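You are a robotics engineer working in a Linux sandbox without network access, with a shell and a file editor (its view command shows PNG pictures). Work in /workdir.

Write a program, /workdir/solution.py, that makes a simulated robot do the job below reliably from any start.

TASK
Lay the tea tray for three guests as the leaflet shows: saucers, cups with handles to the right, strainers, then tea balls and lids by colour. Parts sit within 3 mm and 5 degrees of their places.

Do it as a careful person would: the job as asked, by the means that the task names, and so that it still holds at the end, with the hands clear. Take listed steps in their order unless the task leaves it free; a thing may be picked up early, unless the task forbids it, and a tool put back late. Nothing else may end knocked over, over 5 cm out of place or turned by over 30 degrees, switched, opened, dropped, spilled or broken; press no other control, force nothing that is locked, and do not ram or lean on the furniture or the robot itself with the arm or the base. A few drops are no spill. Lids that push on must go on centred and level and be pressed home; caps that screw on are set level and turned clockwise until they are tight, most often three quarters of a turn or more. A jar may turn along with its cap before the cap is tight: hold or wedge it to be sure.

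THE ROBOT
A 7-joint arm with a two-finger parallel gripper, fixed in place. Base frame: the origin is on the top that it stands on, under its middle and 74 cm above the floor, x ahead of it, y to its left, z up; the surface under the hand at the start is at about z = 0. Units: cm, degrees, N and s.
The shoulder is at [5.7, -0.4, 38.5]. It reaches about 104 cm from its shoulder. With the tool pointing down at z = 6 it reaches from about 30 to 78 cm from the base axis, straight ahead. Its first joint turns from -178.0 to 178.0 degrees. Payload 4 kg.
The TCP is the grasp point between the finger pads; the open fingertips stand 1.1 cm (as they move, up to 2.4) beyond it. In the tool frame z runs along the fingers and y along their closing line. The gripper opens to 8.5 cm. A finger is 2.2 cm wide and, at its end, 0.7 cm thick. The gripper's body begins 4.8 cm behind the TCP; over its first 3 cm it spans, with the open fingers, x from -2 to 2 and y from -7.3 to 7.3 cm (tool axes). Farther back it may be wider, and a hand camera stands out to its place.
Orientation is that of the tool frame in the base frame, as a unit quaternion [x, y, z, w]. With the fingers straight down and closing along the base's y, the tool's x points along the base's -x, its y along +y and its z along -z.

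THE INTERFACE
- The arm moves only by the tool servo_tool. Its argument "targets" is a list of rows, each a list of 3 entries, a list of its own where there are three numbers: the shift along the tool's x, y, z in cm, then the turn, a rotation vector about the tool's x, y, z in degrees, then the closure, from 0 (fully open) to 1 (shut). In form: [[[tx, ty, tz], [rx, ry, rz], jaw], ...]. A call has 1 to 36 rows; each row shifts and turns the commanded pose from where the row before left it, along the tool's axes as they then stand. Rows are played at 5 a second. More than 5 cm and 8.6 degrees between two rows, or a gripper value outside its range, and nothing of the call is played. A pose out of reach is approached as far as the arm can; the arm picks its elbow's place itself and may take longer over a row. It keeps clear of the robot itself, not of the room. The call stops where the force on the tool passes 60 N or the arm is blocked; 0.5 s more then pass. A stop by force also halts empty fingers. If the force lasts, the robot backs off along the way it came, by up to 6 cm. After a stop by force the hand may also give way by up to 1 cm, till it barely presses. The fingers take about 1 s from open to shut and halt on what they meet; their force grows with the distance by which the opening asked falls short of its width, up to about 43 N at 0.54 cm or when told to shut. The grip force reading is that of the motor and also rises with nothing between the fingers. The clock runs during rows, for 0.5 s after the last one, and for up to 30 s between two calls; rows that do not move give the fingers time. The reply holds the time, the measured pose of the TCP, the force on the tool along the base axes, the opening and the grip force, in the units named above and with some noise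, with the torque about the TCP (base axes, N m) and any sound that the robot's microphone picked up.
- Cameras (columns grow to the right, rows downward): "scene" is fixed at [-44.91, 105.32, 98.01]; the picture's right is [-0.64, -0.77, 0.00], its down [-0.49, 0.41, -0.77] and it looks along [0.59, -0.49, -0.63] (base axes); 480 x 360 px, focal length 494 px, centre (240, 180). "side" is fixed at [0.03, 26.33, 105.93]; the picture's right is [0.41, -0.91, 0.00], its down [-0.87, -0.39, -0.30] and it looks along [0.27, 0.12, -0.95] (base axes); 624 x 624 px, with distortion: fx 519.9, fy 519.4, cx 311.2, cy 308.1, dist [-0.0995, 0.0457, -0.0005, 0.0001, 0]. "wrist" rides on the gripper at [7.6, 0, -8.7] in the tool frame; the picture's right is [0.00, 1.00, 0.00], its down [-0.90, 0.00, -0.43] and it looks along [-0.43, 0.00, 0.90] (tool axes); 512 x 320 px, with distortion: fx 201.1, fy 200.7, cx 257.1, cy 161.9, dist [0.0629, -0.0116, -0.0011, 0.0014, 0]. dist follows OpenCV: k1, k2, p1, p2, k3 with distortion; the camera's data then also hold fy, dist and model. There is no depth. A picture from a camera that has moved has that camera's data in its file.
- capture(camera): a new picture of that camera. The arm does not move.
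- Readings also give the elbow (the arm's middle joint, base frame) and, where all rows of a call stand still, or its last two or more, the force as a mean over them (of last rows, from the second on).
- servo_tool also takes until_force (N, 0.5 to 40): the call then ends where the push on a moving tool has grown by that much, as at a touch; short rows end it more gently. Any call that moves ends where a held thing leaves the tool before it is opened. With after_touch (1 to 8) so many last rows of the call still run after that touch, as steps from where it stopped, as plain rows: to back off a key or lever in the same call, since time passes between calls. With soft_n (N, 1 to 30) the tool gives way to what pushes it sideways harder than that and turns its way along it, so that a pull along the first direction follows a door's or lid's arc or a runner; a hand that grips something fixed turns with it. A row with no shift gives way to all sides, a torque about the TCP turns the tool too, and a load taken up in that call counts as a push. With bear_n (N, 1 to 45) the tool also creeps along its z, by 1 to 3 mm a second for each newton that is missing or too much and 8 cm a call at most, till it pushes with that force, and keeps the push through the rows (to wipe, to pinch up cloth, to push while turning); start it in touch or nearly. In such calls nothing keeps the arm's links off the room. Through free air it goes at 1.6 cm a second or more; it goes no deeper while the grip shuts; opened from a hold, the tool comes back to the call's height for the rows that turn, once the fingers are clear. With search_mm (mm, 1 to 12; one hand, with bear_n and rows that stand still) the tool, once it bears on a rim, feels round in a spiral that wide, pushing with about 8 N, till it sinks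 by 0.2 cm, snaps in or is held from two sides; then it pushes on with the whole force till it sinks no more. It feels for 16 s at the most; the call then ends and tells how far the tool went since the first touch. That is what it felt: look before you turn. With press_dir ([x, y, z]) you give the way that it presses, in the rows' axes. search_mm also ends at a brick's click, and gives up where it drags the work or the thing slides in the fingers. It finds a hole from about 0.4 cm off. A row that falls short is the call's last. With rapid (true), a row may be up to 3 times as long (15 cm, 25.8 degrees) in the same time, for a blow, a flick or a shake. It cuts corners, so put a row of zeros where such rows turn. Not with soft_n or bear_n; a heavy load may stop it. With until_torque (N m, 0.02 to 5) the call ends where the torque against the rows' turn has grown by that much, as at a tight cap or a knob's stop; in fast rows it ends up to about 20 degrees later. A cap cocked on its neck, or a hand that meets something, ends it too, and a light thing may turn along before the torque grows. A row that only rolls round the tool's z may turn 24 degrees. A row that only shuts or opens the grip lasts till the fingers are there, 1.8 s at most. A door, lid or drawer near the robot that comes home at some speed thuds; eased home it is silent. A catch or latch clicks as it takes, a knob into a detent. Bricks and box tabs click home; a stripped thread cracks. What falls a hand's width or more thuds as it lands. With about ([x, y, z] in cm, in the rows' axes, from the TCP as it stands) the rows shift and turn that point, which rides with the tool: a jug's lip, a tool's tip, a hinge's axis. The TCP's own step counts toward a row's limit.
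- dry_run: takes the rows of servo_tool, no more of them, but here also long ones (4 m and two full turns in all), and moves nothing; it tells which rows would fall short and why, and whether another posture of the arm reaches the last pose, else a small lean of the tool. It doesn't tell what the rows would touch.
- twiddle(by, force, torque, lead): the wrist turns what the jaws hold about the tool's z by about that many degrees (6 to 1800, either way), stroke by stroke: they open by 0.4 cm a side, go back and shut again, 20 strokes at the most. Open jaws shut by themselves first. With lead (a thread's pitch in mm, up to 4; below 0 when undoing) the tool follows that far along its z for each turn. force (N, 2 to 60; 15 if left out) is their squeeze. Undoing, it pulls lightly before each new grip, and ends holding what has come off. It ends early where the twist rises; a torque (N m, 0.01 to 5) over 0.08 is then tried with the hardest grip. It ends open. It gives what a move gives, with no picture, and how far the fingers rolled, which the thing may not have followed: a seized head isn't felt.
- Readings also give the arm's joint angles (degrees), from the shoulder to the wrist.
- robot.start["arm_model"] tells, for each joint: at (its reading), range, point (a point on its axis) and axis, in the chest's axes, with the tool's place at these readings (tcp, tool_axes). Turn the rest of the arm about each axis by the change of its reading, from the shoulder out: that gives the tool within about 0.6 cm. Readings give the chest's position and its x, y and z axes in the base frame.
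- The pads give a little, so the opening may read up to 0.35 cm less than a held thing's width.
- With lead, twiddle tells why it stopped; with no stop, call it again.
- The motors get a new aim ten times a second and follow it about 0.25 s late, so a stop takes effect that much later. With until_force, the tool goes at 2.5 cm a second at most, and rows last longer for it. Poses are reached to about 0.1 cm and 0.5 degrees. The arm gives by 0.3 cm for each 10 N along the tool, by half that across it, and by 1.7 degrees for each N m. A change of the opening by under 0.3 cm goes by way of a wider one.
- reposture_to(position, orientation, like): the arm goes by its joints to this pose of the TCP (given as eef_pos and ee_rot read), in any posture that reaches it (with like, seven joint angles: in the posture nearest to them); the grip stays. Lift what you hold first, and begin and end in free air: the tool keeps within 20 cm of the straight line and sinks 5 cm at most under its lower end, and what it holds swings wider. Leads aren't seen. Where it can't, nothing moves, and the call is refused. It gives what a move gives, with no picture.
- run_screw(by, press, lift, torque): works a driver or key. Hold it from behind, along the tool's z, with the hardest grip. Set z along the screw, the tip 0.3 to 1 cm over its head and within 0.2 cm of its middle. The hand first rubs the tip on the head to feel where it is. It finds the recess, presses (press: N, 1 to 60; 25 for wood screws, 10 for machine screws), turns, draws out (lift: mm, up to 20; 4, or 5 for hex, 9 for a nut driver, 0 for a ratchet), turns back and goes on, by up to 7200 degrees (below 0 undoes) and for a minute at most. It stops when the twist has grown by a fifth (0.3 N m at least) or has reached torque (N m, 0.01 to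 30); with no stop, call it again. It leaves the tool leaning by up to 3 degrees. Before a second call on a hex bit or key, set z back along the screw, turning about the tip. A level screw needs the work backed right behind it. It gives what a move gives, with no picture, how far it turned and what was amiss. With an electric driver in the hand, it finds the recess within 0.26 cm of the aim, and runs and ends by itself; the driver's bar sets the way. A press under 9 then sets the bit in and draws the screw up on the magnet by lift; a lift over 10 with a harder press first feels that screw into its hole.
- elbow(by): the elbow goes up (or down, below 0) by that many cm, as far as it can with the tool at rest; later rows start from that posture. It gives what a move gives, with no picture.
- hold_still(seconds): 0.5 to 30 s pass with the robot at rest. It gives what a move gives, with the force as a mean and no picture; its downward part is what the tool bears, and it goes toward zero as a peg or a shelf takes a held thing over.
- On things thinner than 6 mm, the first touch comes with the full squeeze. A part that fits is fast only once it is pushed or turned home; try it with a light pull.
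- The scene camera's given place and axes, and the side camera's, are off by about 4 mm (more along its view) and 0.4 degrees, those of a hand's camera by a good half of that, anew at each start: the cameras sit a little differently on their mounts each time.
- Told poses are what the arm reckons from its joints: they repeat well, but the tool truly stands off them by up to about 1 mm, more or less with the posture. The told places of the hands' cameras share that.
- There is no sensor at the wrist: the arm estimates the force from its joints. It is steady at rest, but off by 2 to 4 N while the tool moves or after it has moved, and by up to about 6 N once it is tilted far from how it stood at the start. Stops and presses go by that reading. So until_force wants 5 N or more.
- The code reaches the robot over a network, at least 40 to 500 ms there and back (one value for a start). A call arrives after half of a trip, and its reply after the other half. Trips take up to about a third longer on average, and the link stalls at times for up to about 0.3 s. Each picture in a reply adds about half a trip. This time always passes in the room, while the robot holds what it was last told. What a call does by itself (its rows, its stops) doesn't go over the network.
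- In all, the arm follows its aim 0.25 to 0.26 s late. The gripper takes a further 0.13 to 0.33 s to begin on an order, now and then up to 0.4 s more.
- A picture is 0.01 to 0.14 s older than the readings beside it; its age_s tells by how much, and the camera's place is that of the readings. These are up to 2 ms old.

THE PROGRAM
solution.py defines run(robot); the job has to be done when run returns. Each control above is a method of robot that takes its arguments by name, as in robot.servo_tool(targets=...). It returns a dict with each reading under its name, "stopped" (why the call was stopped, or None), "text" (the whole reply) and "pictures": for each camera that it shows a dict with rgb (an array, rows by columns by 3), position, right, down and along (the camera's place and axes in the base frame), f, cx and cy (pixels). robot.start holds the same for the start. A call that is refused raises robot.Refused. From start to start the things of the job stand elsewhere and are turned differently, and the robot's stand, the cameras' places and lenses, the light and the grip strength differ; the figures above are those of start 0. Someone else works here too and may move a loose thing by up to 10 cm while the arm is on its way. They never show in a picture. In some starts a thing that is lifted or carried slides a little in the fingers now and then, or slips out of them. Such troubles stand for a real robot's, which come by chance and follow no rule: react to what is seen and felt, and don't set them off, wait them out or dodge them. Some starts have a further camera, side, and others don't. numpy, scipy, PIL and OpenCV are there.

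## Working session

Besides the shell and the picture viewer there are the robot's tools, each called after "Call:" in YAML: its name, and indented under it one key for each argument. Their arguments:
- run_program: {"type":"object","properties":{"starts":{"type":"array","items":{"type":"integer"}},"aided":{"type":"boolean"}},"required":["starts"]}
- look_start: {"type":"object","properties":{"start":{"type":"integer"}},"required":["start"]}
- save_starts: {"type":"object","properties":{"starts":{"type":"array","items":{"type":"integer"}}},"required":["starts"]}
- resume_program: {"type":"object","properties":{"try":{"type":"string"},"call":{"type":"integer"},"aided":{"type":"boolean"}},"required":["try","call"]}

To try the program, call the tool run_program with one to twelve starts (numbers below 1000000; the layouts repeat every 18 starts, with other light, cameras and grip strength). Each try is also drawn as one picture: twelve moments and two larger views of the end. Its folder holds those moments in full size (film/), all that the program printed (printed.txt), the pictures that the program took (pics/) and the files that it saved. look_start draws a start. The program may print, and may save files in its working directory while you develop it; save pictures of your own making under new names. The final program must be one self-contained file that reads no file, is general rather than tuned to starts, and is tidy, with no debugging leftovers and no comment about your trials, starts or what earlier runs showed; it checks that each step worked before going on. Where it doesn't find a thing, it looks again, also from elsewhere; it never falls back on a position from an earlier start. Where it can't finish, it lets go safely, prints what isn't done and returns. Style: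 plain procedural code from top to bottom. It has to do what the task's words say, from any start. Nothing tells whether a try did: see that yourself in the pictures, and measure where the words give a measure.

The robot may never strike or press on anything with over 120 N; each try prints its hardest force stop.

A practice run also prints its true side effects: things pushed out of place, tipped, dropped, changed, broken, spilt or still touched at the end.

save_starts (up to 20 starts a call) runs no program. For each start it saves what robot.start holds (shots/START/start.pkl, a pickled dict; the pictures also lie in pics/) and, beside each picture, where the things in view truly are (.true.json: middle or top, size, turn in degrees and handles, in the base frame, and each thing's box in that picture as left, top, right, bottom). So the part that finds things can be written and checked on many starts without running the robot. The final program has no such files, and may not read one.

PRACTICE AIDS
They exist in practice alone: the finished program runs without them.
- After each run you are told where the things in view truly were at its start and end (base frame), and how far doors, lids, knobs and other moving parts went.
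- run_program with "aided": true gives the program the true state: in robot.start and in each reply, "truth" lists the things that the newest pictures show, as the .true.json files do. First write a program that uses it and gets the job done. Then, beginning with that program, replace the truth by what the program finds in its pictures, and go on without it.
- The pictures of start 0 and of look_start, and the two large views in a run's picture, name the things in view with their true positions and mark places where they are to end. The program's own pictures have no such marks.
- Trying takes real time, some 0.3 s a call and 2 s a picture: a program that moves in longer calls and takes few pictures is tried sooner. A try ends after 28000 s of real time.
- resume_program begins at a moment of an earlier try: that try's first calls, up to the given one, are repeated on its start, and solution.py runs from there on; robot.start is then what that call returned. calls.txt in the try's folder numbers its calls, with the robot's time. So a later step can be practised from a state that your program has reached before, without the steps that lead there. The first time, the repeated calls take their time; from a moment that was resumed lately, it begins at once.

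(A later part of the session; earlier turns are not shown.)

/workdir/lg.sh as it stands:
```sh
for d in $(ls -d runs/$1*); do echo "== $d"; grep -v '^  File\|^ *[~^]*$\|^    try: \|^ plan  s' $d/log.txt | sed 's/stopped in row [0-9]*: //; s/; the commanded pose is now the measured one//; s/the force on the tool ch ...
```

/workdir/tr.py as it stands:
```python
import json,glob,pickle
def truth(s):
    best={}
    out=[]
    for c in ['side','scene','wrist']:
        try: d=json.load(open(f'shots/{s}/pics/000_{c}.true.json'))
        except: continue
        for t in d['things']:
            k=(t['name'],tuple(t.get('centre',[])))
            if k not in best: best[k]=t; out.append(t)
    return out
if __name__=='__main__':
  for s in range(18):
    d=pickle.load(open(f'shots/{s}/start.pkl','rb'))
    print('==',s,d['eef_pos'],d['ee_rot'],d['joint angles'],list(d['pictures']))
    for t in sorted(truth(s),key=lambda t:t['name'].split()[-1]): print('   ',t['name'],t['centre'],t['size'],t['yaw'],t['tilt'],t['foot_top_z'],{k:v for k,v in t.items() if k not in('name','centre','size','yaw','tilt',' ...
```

```bash
cd /workdir; python3 res.py 045; sh lg.sh 045 | grep "!!\|==\|\*\*\|ASIDE\|PUTAWAY\|found \[(" | grep -v "OFF" | cut -c1-170 | uniq -c | sed 's/^ *1 //'
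```

```text
045_start112 sa 0.26 0.10 0.00 | cu 0.09(+1) 0.06(+4) 0.09(+0) | st 0.17 0.10 0.14 | ba 0.17 0.02 0.10 | li 0.17 0.02 0.10 | laid 15 t 803.5 cpu 40 !! 3
045_start113 sa 0.02 0.02 0.12 | cu 0.05(+0) 0.05(+0) 0.05(+0) | st 0.13 0.02 35.10T84 | ba 12.91 0.02 - | li 14.47 0.02 - | laid 10 t 920.1 cpu 70 !! 12
045_start114 sa 0.02 0.02 0.02 | cu 0.05(+11) 9.47(+45)T90 0.13(+0) | st 0.02 - 25.44 | ba 27.89 - 0.13 | li 0.02 - 0.12 | laid 11 t 869.6 cpu 55 !! 13
045_start115 sa 0.02 0.02 0.02 | cu 0.05(+0) 0.08(+1) 33.60(+57)T15 | st 0.02 0.08 24.02 | ba 16.14 0.02 - | li 0.08 23.79T18 - | laid 11 t 819.1 cpu 37 !! 7
045_start116 sa 0.11 0.04 0.08 | cu 0.12(-1) 0.16(+1) 0.20(+0) | st 0.11 0.04 6.57T25 | ba 16.91 0.04 - | li 0.03 0.04 23.56 | laid 12 t 999.0 cpu 70 !! 5
045_start117 sa 0.02 0.02 0.02 | cu 0.09(+0) 0.08(+1) 0.15(+0) | st 0.02 0.13 13.82T160 | ba 11.19 0.08 - | li 12.22 - 16.95 | laid 11 t 1250.0 cpu 304 !! 17
== runs/045_start112
!! DROP green cup [31.5 37.7 18.4] room [ 4.5 -3.7 18.4]
 found [('green cup', [29.0, 37.1, 3.7], 'err [-0.2 -0.08 -0.05] tilt 89.0/90 yaw 0.4')] v38
ASIDE green cup
 PUTAWAY green cup
!! travel: the arm was blocked (forearm on something outside) stopped in row 14: the arm was blocked (forearm on something outside); the commanded pose is now the measure
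!! DROP strainer [22.9 28.1 13.3] room [ 13.9 -12.6 13.3]
 found [(' strainer', [28.6, 20.9, 0.9], 'err [-0.1 -0.02 -0.05] tilt 0.0/0')] v58
== runs/045_start113
!! DROP strainer [28.1 32.2 13. ] room [ 7.6 -9.7 13. ]
 found [(' strainer', [23.8, 29.1, 0.9], 'err [-0.07 0.01 -0.05] tilt 0.0/0')] v50
!! DROP strainer [35.7 25.8 18.2] room [14.1 -2.1 18.2]
 found [(' strainer', [22.2, -2.0, 3.3], 'err [-24.7 2.96 0.95] tilt 81.9/84')] v61
ASIDE strainer
!! set_aside: the hand cannot get at the strainer [ 72 36 35 97 -25 54 -87]
 found [(' strainer', [18.3, 36.7, -0.0], 'err [-19.95 -3.28 -5.93] tilt 13.6/0')] v65
!! hover: the strainer is not where it was [104 41 24 121 -6 20 -75]
 found [(' strainer', [45.3, 37.5, 3.4], 'err [ 9.82 -2.78 -4.37] tilt 81.8/0')] v72
 found [(' strainer', [52.4, 47.3, 2.6], 'err [12.37 -2.97 -5.56] tilt 91.5/0')] v74
ASIDE strainer
!! see_held: the strainer is not in the fingers [ 37 70 -32 62 41 57 109]
!! take: the grip on the strainer has not held [ 37 70 -32 62 41 57 109]
 found [(' strainer', [-6.7, 46.4, 2.6], 'err [-44.46 -1.68 -5.33] tilt 84.7/0')] v78
ASIDE strainer
!! hover: the strainer is not where it was [ 92 64 -20 65 15 69 -23]
 found [(' strainer', [43.9, 34.9, 3.7], 'err [ 8.45 -4.92 -4.26] tilt 85.5/0')] v85
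!! DROP yellow ball [35.2 46.6 16.2] room [-6.7 -2.5 16.3]
 found [('yellow ball', [33.9, 44.3, 1.5], 'err [-0.07 -0.07 0. ] tilt 0.0/60')] v91
ASIDE yellow ball
!! set_aside: the hand cannot get at the yellow ball [ 59 34 14 96 -10 51 -101]
 found [('yellow ball', [33.9, 44.4, 1.5], 'err [-0.08 0.03 0. ] tilt 0.0/60')] v95
ASIDE yellow ball
!! set_aside: the hand cannot get at the yellow ball [ 58 34 13 96 -10 52 -101]
 found [('yellow ball', [33.9, 44.4, 1.5], 'err [-0.07 0.02 0. ] tilt 0.0/60')] v99
 found [(' strainer', [37.8, -2.9, 2.4], 'err [-9.18 1.75 -0.11] tilt 85.4/84')] v101
ASIDE yellow ball
!! set_aside: the hand cannot get at the yellow ball [ 58 34 14 96 -10 52 -100]
 found [('yellow ball', [33.6, 44.5, 1.5], 'err [-0.42 0.12 -0. ] tilt 0.0/60')] v105
ASIDE yellow ball
!! set_aside: the hand cannot get at the yellow ball [ 59 34 15 96 -10 51 -100]
 found [('yellow ball', [33.9, 44.4, 1.5], 'err [-0.07 0. 0. ] tilt 0.0/60')] v109
== runs/045_start114
!! DROP red cup [33.4 35.6 18.7] room [-5.2 -4.3 18.7]
 found [('red cup', [31.5, 33.9, 4.4], 'err [-0.21 -0.06 -0.1 ] tilt 91.3/91 yaw -0.2')] v34
ASIDE red cup
!! set_aside: the hand cannot get at the red cup [ -98 -47 -107 107 -50 66 -50]
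 found [('red cup', [31.5, 33.9, 4.5], 'err [-0.2 -0.01 0.04] tilt 90.7/91 yaw -0.6')] v46
ASIDE red cup
!! set_aside: the hand cannot get at the red cup [ -97 -46 -106 108 -50 66 -50]
 found [('red cup', [31.5, 33.9, 4.4], 'err [-0.2 -0.03 0.02] tilt 90.4/91 yaw -0.4')] v50
ASIDE red cup
!! set_aside: the hand cannot get at the red cup [ -98 -46 -107 108 -50 65 -51]
 found [('red cup', [31.5, 33.9, 4.4], 'err [-0.2 -0.02 -0. ] tilt 90.3/91 yaw -0.3')] v54
ASIDE red cup
!! set_aside: the hand cannot get at the red cup [ -98 -47 -107 107 -50 66 -50]
 found [('red cup', [31.5, 33.9, 4.5], 'err [-0.2 -0.01 0.04] tilt 90.9/91 yaw -0.4')] v58
!! DROP green cup [36.9 20.9 12.7] room [ 9.4 -0.8 12.7]
 found [('green cup', [44.8, 12.1, 3.8], 'err [ 0.01 -0.11 0.02] tilt 89.8/90 yaw 0.4')] v64
ASIDE green cup
 PUTAWAY green cup
!! travel: the arm fell 2.8 cm short [-175 -81 -107 128 -88 118 144]
!! travel: the arm was blocked (hand on something outside) stopped in row 11: the arm was blocked (hand on something outside); the commanded pose is now the measured one 
!! DROP green ball [17.6 41.9 7.1] room [-11.5 -20.1 7.1]
 found [('green ball', [7.5, 37.8, -0.0], 'err [-0.11 -0.05 -0. ] tilt 0.0/38')] v99
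 ** MOVED red tea cup [29.6, 30.9, 3.6] [30.2, 30.5, 4.1] 83 v115
 ** MOVED red tea cup [30.2, 30.5, 4.1] [29.2, 30.9, 3.2] 90 v116
== runs/045_start115
!! take: the fingers met something on the way to the green cup touch; the commanded pose now lies on the row's line, as far along as the tool got [-17 45 -10 123 18 9 102
!! take: the fingers met something on the way to the green cup touch; the commanded pose now lies on the row's line, as far along as the tool got [-21 46 -16 123 38 11 83
!! take: the fingers met something on the way to the green cup touch; the commanded pose now lies on the row's line, as far along as the tool got [-25 47 -21 123 55 14 66
!! take: the fingers met something on the way to the green cup touch; the commanded pose now lies on the row's line, as far along as the tool got [-32 50 -31 122 67 20 56
!! take: the fingers met something on the way to the green cup touch; the commanded pose now lies on the row's line, as far along as the tool got [-37 53 -40 122 74 27 50
!! DROP strainer [18.3 23.5 13.2] room [ 16.4 -19.2 13.2]
 found [(' strainer', [27.9, 19.7, 0.9], 'err [ 0.23 -0.04 -0.25] tilt 0.0/6')] v63
!! DROP yellow ball [34.3 46.8 16.4] room [-6.8 -3. 16.4]
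 found [('yellow ball', [29.4, 47.5, 0.9], 'err [ 0.01 -0.03 0. ] tilt 0.0/25')] v81
== runs/045_start116
!! DROP strainer [47.8 1.6 17.2] room [ 5.1 -4.8 17.2]
 found [(' strainer', [24.7, -28.9, 2.8], 'err [ -2.66 -17.64 -0.29] tilt 86.4/0')] v54
ASIDE strainer
!! set_aside: the hand cannot get at the strainer [ 7 44 -4 86 14 57 45]
 found [(' strainer', [35.4, 11.5, 0.5], 'err [-12. 9.57 -2. ] tilt 8.1/0')] v63
 found [(' strainer', [58.5, 8.2, 4.0], 'err [ 1.97 4.95 -3.86] tilt 85.0/0')] v65
ASIDE strainer
 PUTAWAY strainer
ASIDE strainer
!! hover: the strainer is not where it was [ 37 56 44 92 -39 50 -116]
 found [(' strainer', [55.1, 18.2, -0.2], 'err [ 0.03 16.88 -6.13] tilt 11.2/0')] v74
ASIDE green lid
 PUTAWAY green lid
!! hover: the strainer is not where it was [38 49 14 92 0 40 -5]
 found [(' strainer', [70.7, -0.1, 2.5], 'err [ 6.41 -9.95 -5.25] tilt 81.0/0')] v89
 found [(' strainer', [58.6, 8.2, 4.1], 'err [ 2.05 4.95 -3.79] tilt 85.5/0')] v91
ASIDE strainer
 PUTAWAY strainer
ASIDE strainer
!! hover: the strainer is not where it was [ 17 47 26 108 -63 34 -80]
 found [(' strainer', [47.7, -0.1, 1.5], 'err [-0.13 -0.77 -0.76] tilt 12.6/25')] v99
== runs/045_start117
 PUTAWAY saucer
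!! see_held: the strainer is not in the fingers [ 54 40 -1 137 11 3 -10]
!! take: the grip on the strainer has not held [ 54 40 -1 137 11 3 -10]
 found [(' strainer', [21.3, 18.6, 0.9], 'err [ 0.03 -0.04 -0.05] tilt 0.0/0')] v48
!! DROP strainer [34.2 31.1 18.4] room [ 8.9 -3.7 18.4]
 !! MISSING strainer [([37.6, 50.4, 8.1], 0), ([37.7, 40.1, 8.1], 0), ([23.8, 29.3, 3.9], 161)]
 found [(' strainer', [25.1, 31.3, 3.6], 'err [-0.02 0.18 -0.29] tilt 90.2/161')] v79
ASIDE strainer
!! set_aside: the hand cannot get at the strainer [ 68 36 30 96 -22 54 -90]
 !! MISSING strainer [([37.6, 50.4, 8.1], 0), ([37.7, 40.1, 8.1], 0), ([23.8, 29.3, 3.9], 161)]
 found [(' strainer', [25.2, 31.2, 3.5], 'err [-0.05 0.18 -0.35] tilt 89.9/161')] v96
ASIDE strainer
!! set_aside: the hand cannot get at the strainer [ 70 36 31 96 -22 54 -90]
 !! MISSING strainer [([37.6, 50.4, 8.1], 0), ([37.7, 40.1, 8.1], 0), ([23.8, 29.3, 3.9], 161)]
 found [(' strainer', [25.1, 31.2, 3.5], 'err [-0.05 0.13 -0.38] tilt 89.8/161')] v113
ASIDE strainer
!! set_aside: the hand cannot get at the strainer [ 68 36 28 96 -20 53 -92]
 !! MISSING strainer [([37.6, 50.4, 8.1], 0), ([37.7, 40.1, 8.1], 0), ([23.8, 29.3, 3.9], 161)]
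 found [(' strainer', [25.1, 31.3, 3.6], 'err [-0.01 0.18 -0.31] tilt 90.4/161')] v130
ASIDE strainer
!! set_aside: the hand cannot get at the strainer [ 69 36 30 96 -21 54 -90]
 found [(' strainer', [15.1, 50.2, -0.6], 'err [-8.94 21.07 -2.23] tilt 7.6/161')] v132
!! DROP yellow ball [37.7 50.4 15.1] room [-10.4 -0.1 15.1]
 found [('yellow ball', [37.8, 50.7, 6.3], 'err [ 0.07 0.03 -0.02] tilt 0.0/8')] v139
 found [(' strainer', [24.0, 31.9, 3.6], 'err [ 0.01 0.36 -0.25] tilt 89.3/161')] v139
!! take: the fingers met something on the way to the red lid touch; the commanded pose now lies on the row's line, as far along as the tool got [ 62 41 -4 124 10 15 -11]
 found [(' strainer', [43.8, 34.8, 3.6], 'err [ 8.38 -5.1 -4.39] tilt 87.5/0')] v159
!! take: the fingers met something on the way to the red lid touch; the commanded pose now lies on the row's line, as far along as the tool got [ 61 41 -6 124 15 16 -16]
!! take: the fingers met something on the way to the red lid touch; the commanded pose now lies on the row's line, as far along as the tool got [ 59 42 -8 124 19 16 -19]
!! take: the fingers met something on the way to the red lid touch; the commanded pose now lies on the row's line, as far along as the tool got [ 59 42 -9 124 22 16 -23]
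!! take: the fingers met something on the way to the red lid touch; the commanded pose now lies on the row's line, as far along as the tool got [ 57 42 -10 124 24 16 -24]
```

```bash
cd /workdir && sh build.sh dev && wc -l src/*.py && cat src/p1.py
```

```text
   17 src/collect.py
   75 src/devlog.py
  412 src/p1.py
  341 src/p2.py
  330 src/p3.py
  339 src/p4.py
  229 src/p5.py
   14 src/x1.py
   31 src/x2.py
 1788 total
"""Lay the tea tray for three guests: saucers, cups, strainers, tea balls and lids.

Units are cm, degrees and N. A pose is a 4 x 4 matrix in the base frame. A part's own frame
has its origin in the middle of its foot, z along its axis and, on a cup, x towards the
handle. The tray's frame has x to the right and y towards the leaflet.
"""
from collections import Counter
from contextlib import suppress
from types import SimpleNamespace

import cv2
import numpy as np
from scipy.spatial.transform import Rotation

# ---------------------------------------------------------------- the set and the robot

COLOURS = ("yellow", "red", "green")  # from left to right, as on the leaflet
RING_X = (-10.4, 0.0, 10.4)
TRAY_HALF = (16.25, 5.75)
TRAY_WALL, TRAY_FLOOR, TRAY_TOP = 0.5, 0.6, 3.0
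MAT_TOP = 0.9

RADIUS = {"saucer": 4.4, "cup": 3.0, "strainer": 2.9, "ball": 1.3, "lid": 3.0}
HEIGHT = {"saucer": 2.0, "cup": 7.2, "strainer": 4.5, "ball": 2.6, "lid": 3.4, "tray": TRAY_TOP}
# Each part rests on the one named, with its foot this far above that one's, and sinks in so deep.
RESTS = {"saucer": ("tray", TRAY_FLOOR, 0.45), "cup": ("saucer", 0.8, 1.2),
         "strainer": ("cup", 3.55, 3.65), "ball": ("strainer", 0.4, 4.1), "lid": ("strainer", 3.85, 0.65)}
ON_SIDE = {"cup": (90, 3.0), "strainer": (84, 2.75)}  # the tilt and the middle's height of one that lies
PLAY = 0.1  # so far off the middle of its support a part still goes in
# What the hand keeps clear of, as cylinders: radius, from height, to height.
BULK = {"saucer": [(4.4, 1.1, 2.0), (2.6, 0, 1.1)], "cup": [(3.0, 0, 7.2)],
        "strainer": [(2.9, 3.7, 4.5), (2.55, 0, 3.7)], "ball": [(1.3, 0.5, 2.1), (1.0, 0, 2.6)],
        "lid": [(3.0, 0, 1.4), (2.0, 0, 1.85), (0.8, 0, 3.4)]}
HANDLE_BOX = ((2.9, -0.45, 1.9), (5.5, 0.45, 6.4))

# Furniture of the work place as boxes, round the spot where the tray is first seen.
MAT_BOX = ((-41.3, -21.7, -1), (41.3, 10.7, MAT_TOP))
FURNITURE = [((-99, -99, -9), (150, 99, 0)),  # table
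             ((-99, 31.5, 0), (150, 99, 99)),  # wall
             ((49.8, -3, 0), (150, 12, 5)), ((50, 4.7, 0), (61.5, 10.6, 15)),  # conference set
             ((65, 11, 0), (150, 99, 32))]
SHELF = ((-99, 9, 63), (150, 99, 99))
LEAFLET_HALF, LEAFLET_HEIGHT, LEAFLET_FOOT, LEAFLET_LEAN = 21.0, 31.0, 12.0, 29
STAND = [((-13, -13.5, 0), (12.5, 21.5, 10.3)), ((1, -5, 0), (11, 5, 44))]  # base frame

SHOULDER = np.array([6.0, 0.0, 38.5])
UPPER_ARM, FOREARM = 42.1, 31.4
WRIST_BACK = 31.0  # from the TCP back to the wrist's middle joint
REACH = (25.5, 72.3)  # from the shoulder to that joint
LENS = np.array([7.57, 0.0, -8.71])  # the wrist camera in the tool frame
FULL_GAP = 8.5
UP = np.array([0.0, 0.0, 1.0])


class Trouble(Exception):
    """A step did not work."""


# ---------------------------------------------------------------- geometry

def unit(v):
    return v / np.maximum(np.linalg.norm(v, axis=-1, keepdims=True), 1e-9)


def limited(v, most):
    return unit(v) * min(np.linalg.norm(v), most)


def shift(x=0.0, y=0.0, z=0.0):
    pose = np.eye(4)
    pose[:3, 3] = x, y, z
    return pose


def turn(x=0.0, y=0.0, z=0.0):
    pose = np.eye(4)
    pose[:3, :3] = cv2.Rodrigues(np.radians([float(x), float(y), float(z)]))[0]
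    return pose


def inverse(pose):
    return np.linalg.inv(pose)


def apply(pose, points):
    return np.asarray(points, float) @ pose[:3, :3].T + pose[:3, 3]


def turn_of(pose):
    return np.degrees(Rotation.from_matrix(pose[..., :3, :3]).as_rotvec())


def bearing(v):
    return np.degrees(np.arctan2(v[..., 1], v[..., 0]))


def wrap(angle):
    return (angle + 180) % 360 - 180


def tilt_of(pose):
    return np.degrees(np.arccos(np.clip(pose[2, 2], -1, 1)))


def flat_gap(a, b):
    return np.linalg.norm(np.asarray(a)[..., :2] - np.asarray(b)[..., :2], axis=-1)


def swing_to(start, end):
    """The smallest rotation that takes one direction to another."""
    axis = np.cross(start, end) + [1e-8, 0, 0]
    return turn(*unit(axis) * np.degrees(np.arctan2(np.linalg.norm(axis), start @ end)))


def between(a, b, share):
    pose = a @ turn(*turn_of(inverse(a) @ b) * share)
    pose[:3, 3] = a[:3, 3] + (b[:3, 3] - a[:3, 3]) * share
    return pose


def circle(radius, height, count=72):
    angles = np.arange(count) * 2 * np.pi / count
    return np.stack([radius * np.cos(angles), radius * np.sin(angles), np.full(count, height)], 1)


def hand_down(side, lean=0.0):
    """Fingers down, the camera at bearing `side`, the fingertips swung towards it by `lean`."""
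    return turn(z=side) @ turn(x=180) @ turn(y=lean)


def middle(kind, pose):
    return apply(pose, [0, 0, HEIGHT[kind] / 2])


# ---------------------------------------------------------------- clearance and reach

def fingertip(gap):
    """How far the fingertips stand beyond the TCP at this opening."""
    return np.sqrt(5.75 ** 2 - (gap / 2 - 0.55) ** 2) - 3.3


def finger_balls(gap, side):
    """One finger with its linkage as balls (x, y, z, radius) in the tool frame."""
    tip = fingertip(gap)
    pad = [(x, gap / 2 + y, tip - back, 0) for x in (-1.1, 0, 1.1)
           for back, thick in ((0, 0.75), (0.9, 0.8), (1.8, 1.15), (2.7, 1.6), (3.7, 2.2))
           for y in (0, thick)]
    links = [(x, (1 - k) * (gap / 2 + 2.2) + k * (5.3 + gap / 10),
              (1 - k) * (tip - 5.1) - k * (7.3 + gap / 6), 1.0)
             for x in (-1, 1) for k in np.linspace(0, 1, 4)]
    return np.array(pad + links) * [1, side, 1, 1]


def hand_balls(*gaps):
    body = [(0, 0, -10, 4.2), (0, 0, -14, 4.3), (-4.5, 0, -11.5, 2.3), (8.2, 0, -10, 2.3)]
    body += [(0, 0, z, 4.6) for z in (-18, -22, -26, -30, -33)]
    body += [(5.8, y, -17, 2.8) for y in (-2.5, 0, 2.5)]
    return np.vstack([body] + [finger_balls(gap, side) for gap in gaps for side in (-1, 1)])


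def part_balls(kind, pose):
    """Points on a part's surface, in the form of hand_balls."""
    points = [circle(r, h, 12) for r, *ends in BULK[kind] for h in ends]
    if kind == "cup":
        points += [circle(3.0, 3.6, 12), [(5.5, 0, h) for h in (2.2, 4.2, 6.2)]]
    return np.pad(apply(pose, np.vstack(points)), ((0, 0), (0, 1)))


def loaded_balls(job, *gaps):
    """The hand as it is now and at these openings, with what it holds."""
    balls = hand_balls(job.now["finger_gap"], *gaps)
    return np.vstack([balls, part_balls(job.held.kind, job.grip)]) if job.held else balls


def box(pose, corners):
    low, high = np.array(corners, float)
    return inverse(pose @ shift(*(low + high) / 2)), (high - low) / 2


def solids_of(parts):
    """Solids are (inverse pose, half sizes) of boxes and cylinders."""
    cylinders = [(inverse(part.pose @ shift(z=(low + high) / 2)), np.array([r, (high - low) / 2]))
                 for part in parts for r, low, high in BULK[part.kind]]
    return cylinders + [box(part.pose, HANDLE_BOX) for part in parts if part.kind == "cup"]


def tray_solids(job):
    (x, y), wall = TRAY_HALF, TRAY_WALL
    boards = [((-x, -y, 0), (x, y, TRAY_FLOOR))]
    boards += [((-x, low, 0), (x, low + wall, TRAY_TOP)) for low in (-y, y - wall)]
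    boards += [((low, -y, 0), (low + wall, y, TRAY_TOP)) for low in (-x, x - wall)]
    return [box(job.tray, corners) for corners in boards]


def resting(job, but=None):
    """The parts that rest in a known place."""
    return [part for part in job.parts
            if part.pose is not None and part is not job.held and part is not but]


def obstacles(job, but=None):
    """All that the hand could meet."""
    solids = [box(np.eye(4), corners) for corners in STAND]
    solids += [box(job.room, corners) for corners in FURNITURE + [MAT_BOX, SHELF]]
    solids += [box(job.room @ job.leaflet, ((-LEAFLET_HALF, -0.3, 0), (LEAFLET_HALF, 30, LEAFLET_HEIGHT)))]
    return solids + tray_solids(job) + solids_of(resting(job, but))


def distance(solids, points, enough=9.0):
    """How far each point is from the nearest solid, below zero inside one."""
    flat = points.reshape(-1, 3).T.astype(np.float32)
    least = np.full(flat.shape[1], enough, np.float32)
    for frame, half in solids:
        local = np.abs(frame[:3, :3].astype(np.float32) @ flat + frame[:3, 3:].astype(np.float32))
        if len(half) == 2:
            local = np.stack([np.sqrt(local[0] ** 2 + local[1] ** 2), local[2]])
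        over = local - half[:, None].astype(np.float32)
        away = np.sqrt((np.maximum(over, 0) ** 2).sum(0)) + np.minimum(over.max(0), 0)
        least = np.minimum(least, away)
    return least.reshape(points.shape[:-1])


def clearance(solids, balls, poses):
    """For each pose, the least distance of the balls from the solids."""
    poses = np.asarray(poses).reshape(-1, 4, 4)
    points = np.einsum("nij,kj->nki", poses[:, :3, :3], balls[:, :3]) + poses[:, None, :3, 3]
    return (distance(solids, points) - balls[:, 3]).min(1)


def room_for(job, balls, poses):
    """For each tool pose, the room round the hand, and between the forearm and the shelf."""
    poses = np.asarray(poses).reshape(-1, 4, 4)
    wrist = poses[:, :3, 3] - WRIST_BACK * poses[:, :3, 2] - SHOULDER
    span, out = np.linalg.norm(wrist, axis=1, keepdims=True), unit(wrist)
    along = np.minimum((UPPER_ARM ** 2 - FOREARM ** 2 + span ** 2) / (2 * span), UPPER_ARM)
    elbow = along * out + np.sqrt(UPPER_ARM ** 2 - along ** 2) * unit(UP - out[:, 2:] * out)
    overhead = distance([box(job.room, SHELF)], SHOULDER + np.linspace(elbow, wrist, 12)).min(0) - 2.7
    return np.minimum(clearance(obstacles(job), balls, poses), overhead)


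def strain(poses):
    """How awkward each tool pose is for the arm; 10 and more is out of reach."""
    poses = np.asarray(poses).reshape(-1, 4, 4)
    wrist = poses[:, :3, 3] - WRIST_BACK * poses[:, :3, 2] - SHOULDER
    span, radius = np.linalg.norm(wrist, axis=1), np.linalg.norm(wrist[:, :2], axis=1)
    twist = np.abs(wrap(bearing(poses[:, :3, 0]) - bearing(poses[:, :3, 3] - SHOULDER)))
    inward = -np.einsum("ni,ni->n", poses[:, :2, 2], unit(wrist[:, :2]))
    out = (span > REACH[1]) | (radius < REACH[0]) | (twist > 160) | (inward > 0.8 - span / 150)
    edge = np.maximum(span - REACH[1] + 3, 0) + np.maximum(REACH[0] + 2 - radius, 0)
    return 10 * out + 0.1 * edge + np.maximum(twist - 100, 0) / 60 + twist / 900


# ---------------------------------------------------------------- moving

def tool_pose(job):
    pose = shift(*job.now["eef_pos"])
    pose[:3, :3] = Rotation.from_quat(job.now["ee_rot"]).as_matrix()
    return pose


def closure(gap):
    return float(np.interp(gap, [0, 2.13, 4.23, 6.44, 8.12, FULL_GAP], [1, 0.75, 0.5, 0.25, 0.056, 0]))


def paced(path, step):
    """Poses along a path, one a row, that ease in and out."""
    path = np.asarray(path)
    lengths = np.linalg.norm(np.diff(path[:, :3, 3], axis=0), axis=1)
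    turns = np.linalg.norm(turn_of(inverse(path[:-1]) @ path[1:]), axis=1)
    marks = np.r_[0, np.cumsum(np.maximum(lengths / step, turns / min(8, 4 * step)) + 1e-9)]
    ramp = 3 if step > 2 else 2 if step > 0.5 else 1
    count = int(np.ceil(marks[-1])) + ramp - 1
    speeds = np.minimum(ramp, np.minimum(np.arange(count) + 1, count - np.arange(count)))
    places = np.interp(np.cumsum(speeds) / speeds.sum() * marks[-1], marks, np.arange(len(path)))
    starts = np.minimum(places.astype(int), len(path) - 2)
    return [between(path[i], path[i + 1], place - i) for i, place in zip(starts, places)]


def play(job, poses, **options):
    """Send the poses as rows. Tells why the arm stopped early, or None."""
    poses = np.array([tool_pose(job)] + list(poses))
    steps = inverse(poses[:-1]) @ poses[1:]
    rows = [[step[:3, 3].tolist(), angles.tolist(), job.jaw]
            for step, angles in zip(steps, turn_of(steps))]
    for first in range(0, len(rows), 36):
        job.now = job.robot.servo_tool(targets=rows[first:first + 36], **options)
        if job.now["stopped"]:
            if job.held and "left the tool" in job.now["stopped"]:
                job.held.pose = job.held = None
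            return job.now["stopped"]
    return None


def follow(job, legs, step=4.0):
    """Go along paths through free air and come to rest at the end."""
    poses = [pose for leg in legs for pose in paced(leg, step)]
    stopped = play(job, poses + poses[-1:] * 2)
    missed = np.linalg.norm(tool_pose(job)[:3, 3] - poses[-1][:3, 3])
    if stopped or missed > 0.8:
        raise Trouble(stopped or f"the arm fell {missed:.1f} cm short")


def move(job, goal, step=2.0):
    follow(job, [[tool_pose(job), goal]], step)


def set_gap(job, gap):
    job.jaw = closure(gap)
    play(job, [tool_pose(job)])


def polar(pose):
    """Bearing, radius and height round the first joint, with the hand's twist and lean."""
    place = pose[:3, 3] - SHOULDER * [1, 1, 0]
    local = turn(z=-bearing(place)) @ pose
    lean = swing_to(-UP, local[:3, 2])
    twist = bearing((lean.T @ local)[:3, 0])
    return np.r_[bearing(place), np.hypot(*place[:2]), place[2], twist, turn_of(lean)[:2]]


def from_polar(around, radius, height, twist, lean_x, lean_y):
    return (shift(*SHOULDER[:2]) @ turn(z=around) @ shift(radius, 0, height)
            @ turn(lean_x, lean_y) @ hand_down(twist))


def route(job, goal, pull, detour):
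    """Tool poses round the base to the goal, pulled to a middling radius or bent away from the tray."""
    start, end = polar(tool_pose(job)), polar(goal)
    if abs(start[3]) > 150 and start[3] * job.now["joint angles"][6] < 0:
        start[3] -= 360 * np.sign(start[3])
    way = np.linspace(start, end, 33)
    bow = np.minimum(1, np.sin(np.linspace(0, np.pi, 33)) * 1.5)[:, None]
    way[:, 1:2] += pull * bow * (40 - way[:, 1:2])
    way[:, 4:] *= 1 - pull * bow
    if job.held or detour:
        way[1:-1, 2] = min(start[2], end[2])
    poses = np.array([from_polar(*values) for values in way])
    poses[:, :3, 3] -= detour * bow * job.room[:3, 1]
    return poses


def lift_clear(job, balls, poses, wanted):
    """Raise a route where it has too little room, with ramps before and after."""
    low, best, lifts = np.arange(len(poses)), np.full(len(poses), -99.0), np.zeros(len(poses))
    for lift in range(23):
        room = room_for(job, balls, shift(z=lift) @ poses[low])
        better = room > best[low]
        best[low[better]], lifts[low[better]] = room[better], lift
        low = low[room < wanted]
        if not len(low):
            break
    along = np.r_[0, np.cumsum(flat_gap(poses[1:, :3, 3], poses[:-1, :3, 3]) + 0.2)]
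    ramps = 1.5 * np.maximum(np.abs(along[:, None] - along) - 2.5, 0)
    poses[:, 2, 3] = (poses[:, 2, 3] + lifts - ramps).max(1)
    return poses


def travel(job, goal, gap=None):
    """Go to the goal by the lowest way that is clear."""
    here = tool_pose(job)
    balls = loaded_balls(job) if gap is None else loaded_balls(job, gap)
    wanted = min(1.8, room_for(job, balls, [here, goal]).min() - 0.1)
    plans = []
    for pull, detour in (0, 0), (0.4, 0), (0.8, 0), (0, 5), (0, 10), (0, 16):
        if detour and not job.held and any(room > wanted - 0.5 for _, room, _ in plans):
            break
        arc = lift_clear(job, balls, route(job, goal, pull, detour), wanted)
        ends = [between(a, b, k) for a, b in ((here, arc[0]), (arc[-1], goal)) for k in (0.3, 0.6)]
        span = np.linalg.norm(arc[:, :3, 3] - WRIST_BACK * arc[:, :3, 2] - SHOULDER, axis=1)
        room = min(wanted, room_for(job, balls, [*arc, *ends]).min())
        room -= 2 * max(0, span.max() - REACH[1] - 0.5, REACH[0] - 0.7 - span.min())
        plans.append((arc[:, 2, 3].mean() + 3 * pull + detour / 8 - 10 * room, room, arc))
    plans = [plan for plan in plans if plan[1] >= min(wanted, 0.2)]
    if not plans:
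        raise Trouble("there is no clear way for the hand")
    _, _, arc = min(plans, key=lambda plan: plan[0])
    if gap is not None:
        job.jaw = closure(gap)
    legs = [[here, arc[0]], arc, [arc[-1], goal]]
    follow(job, [leg for leg in legs if leg is arc or abs(leg[0][2, 3] - leg[1][2, 3]) > 0.01],
           3.0 if job.held else 4.0)


def unwind(job):
    """If the arm has twisted itself, take it up and back to the posture that it started in."""
    angles, (around, _, _, twist, *_) = np.array(job.now["joint angles"]), polar(tool_pose(job))
    elbow = apply(turn(z=-around), job.now["elbow"] - SHOULDER)
    to_limits = np.abs(angles[:, None] - job.home["arm_model"]["range"])
    if angles[5] > 0 and abs(elbow[1]) < 22 and to_limits.min() > 3:
        return
    with suppress(Trouble):
        travel(job, from_polar(around, 38, 35, twist, 0, 0))
    if tool_pose(job)[2, 3] > 24:
        job.now = job.robot.reposture_to(position=job.home["eef_pos"], orientation=job.home["ee_rot"],
                                         like=job.home["joint angles"])


def view_pose(job, point, distance, side=None):
    """A tool pose from which the wrist camera sees the point, if possible from bearing `side`."""
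    aim = unit(np.array([-0.2, 0, 1]))
    ways = [(s, lean) for s in range(0, 360, 15) for lean in (0, -12, 12, -24, 24, 36)]
    poses = np.array([shift(*point) @ hand_down(*way) @ shift(*-(LENS + aim * distance))
                      for way in ways])
    sides, leans = np.array(ways).T
    if side is None:
        side = bearing(tool_pose(job)[:3, 0])
    room = room_for(job, loaded_balls(job), poses)
    cost = strain(poses) + np.abs(leans) / 40 + np.abs(wrap(sides - side)) / 60
    cost += 2 * np.maximum(3 - room, 0) + 10 * (room < 1)
    if cost.min() >= 10:
        raise Trouble("the camera cannot get there")
    return poses[cost.argmin()]
```

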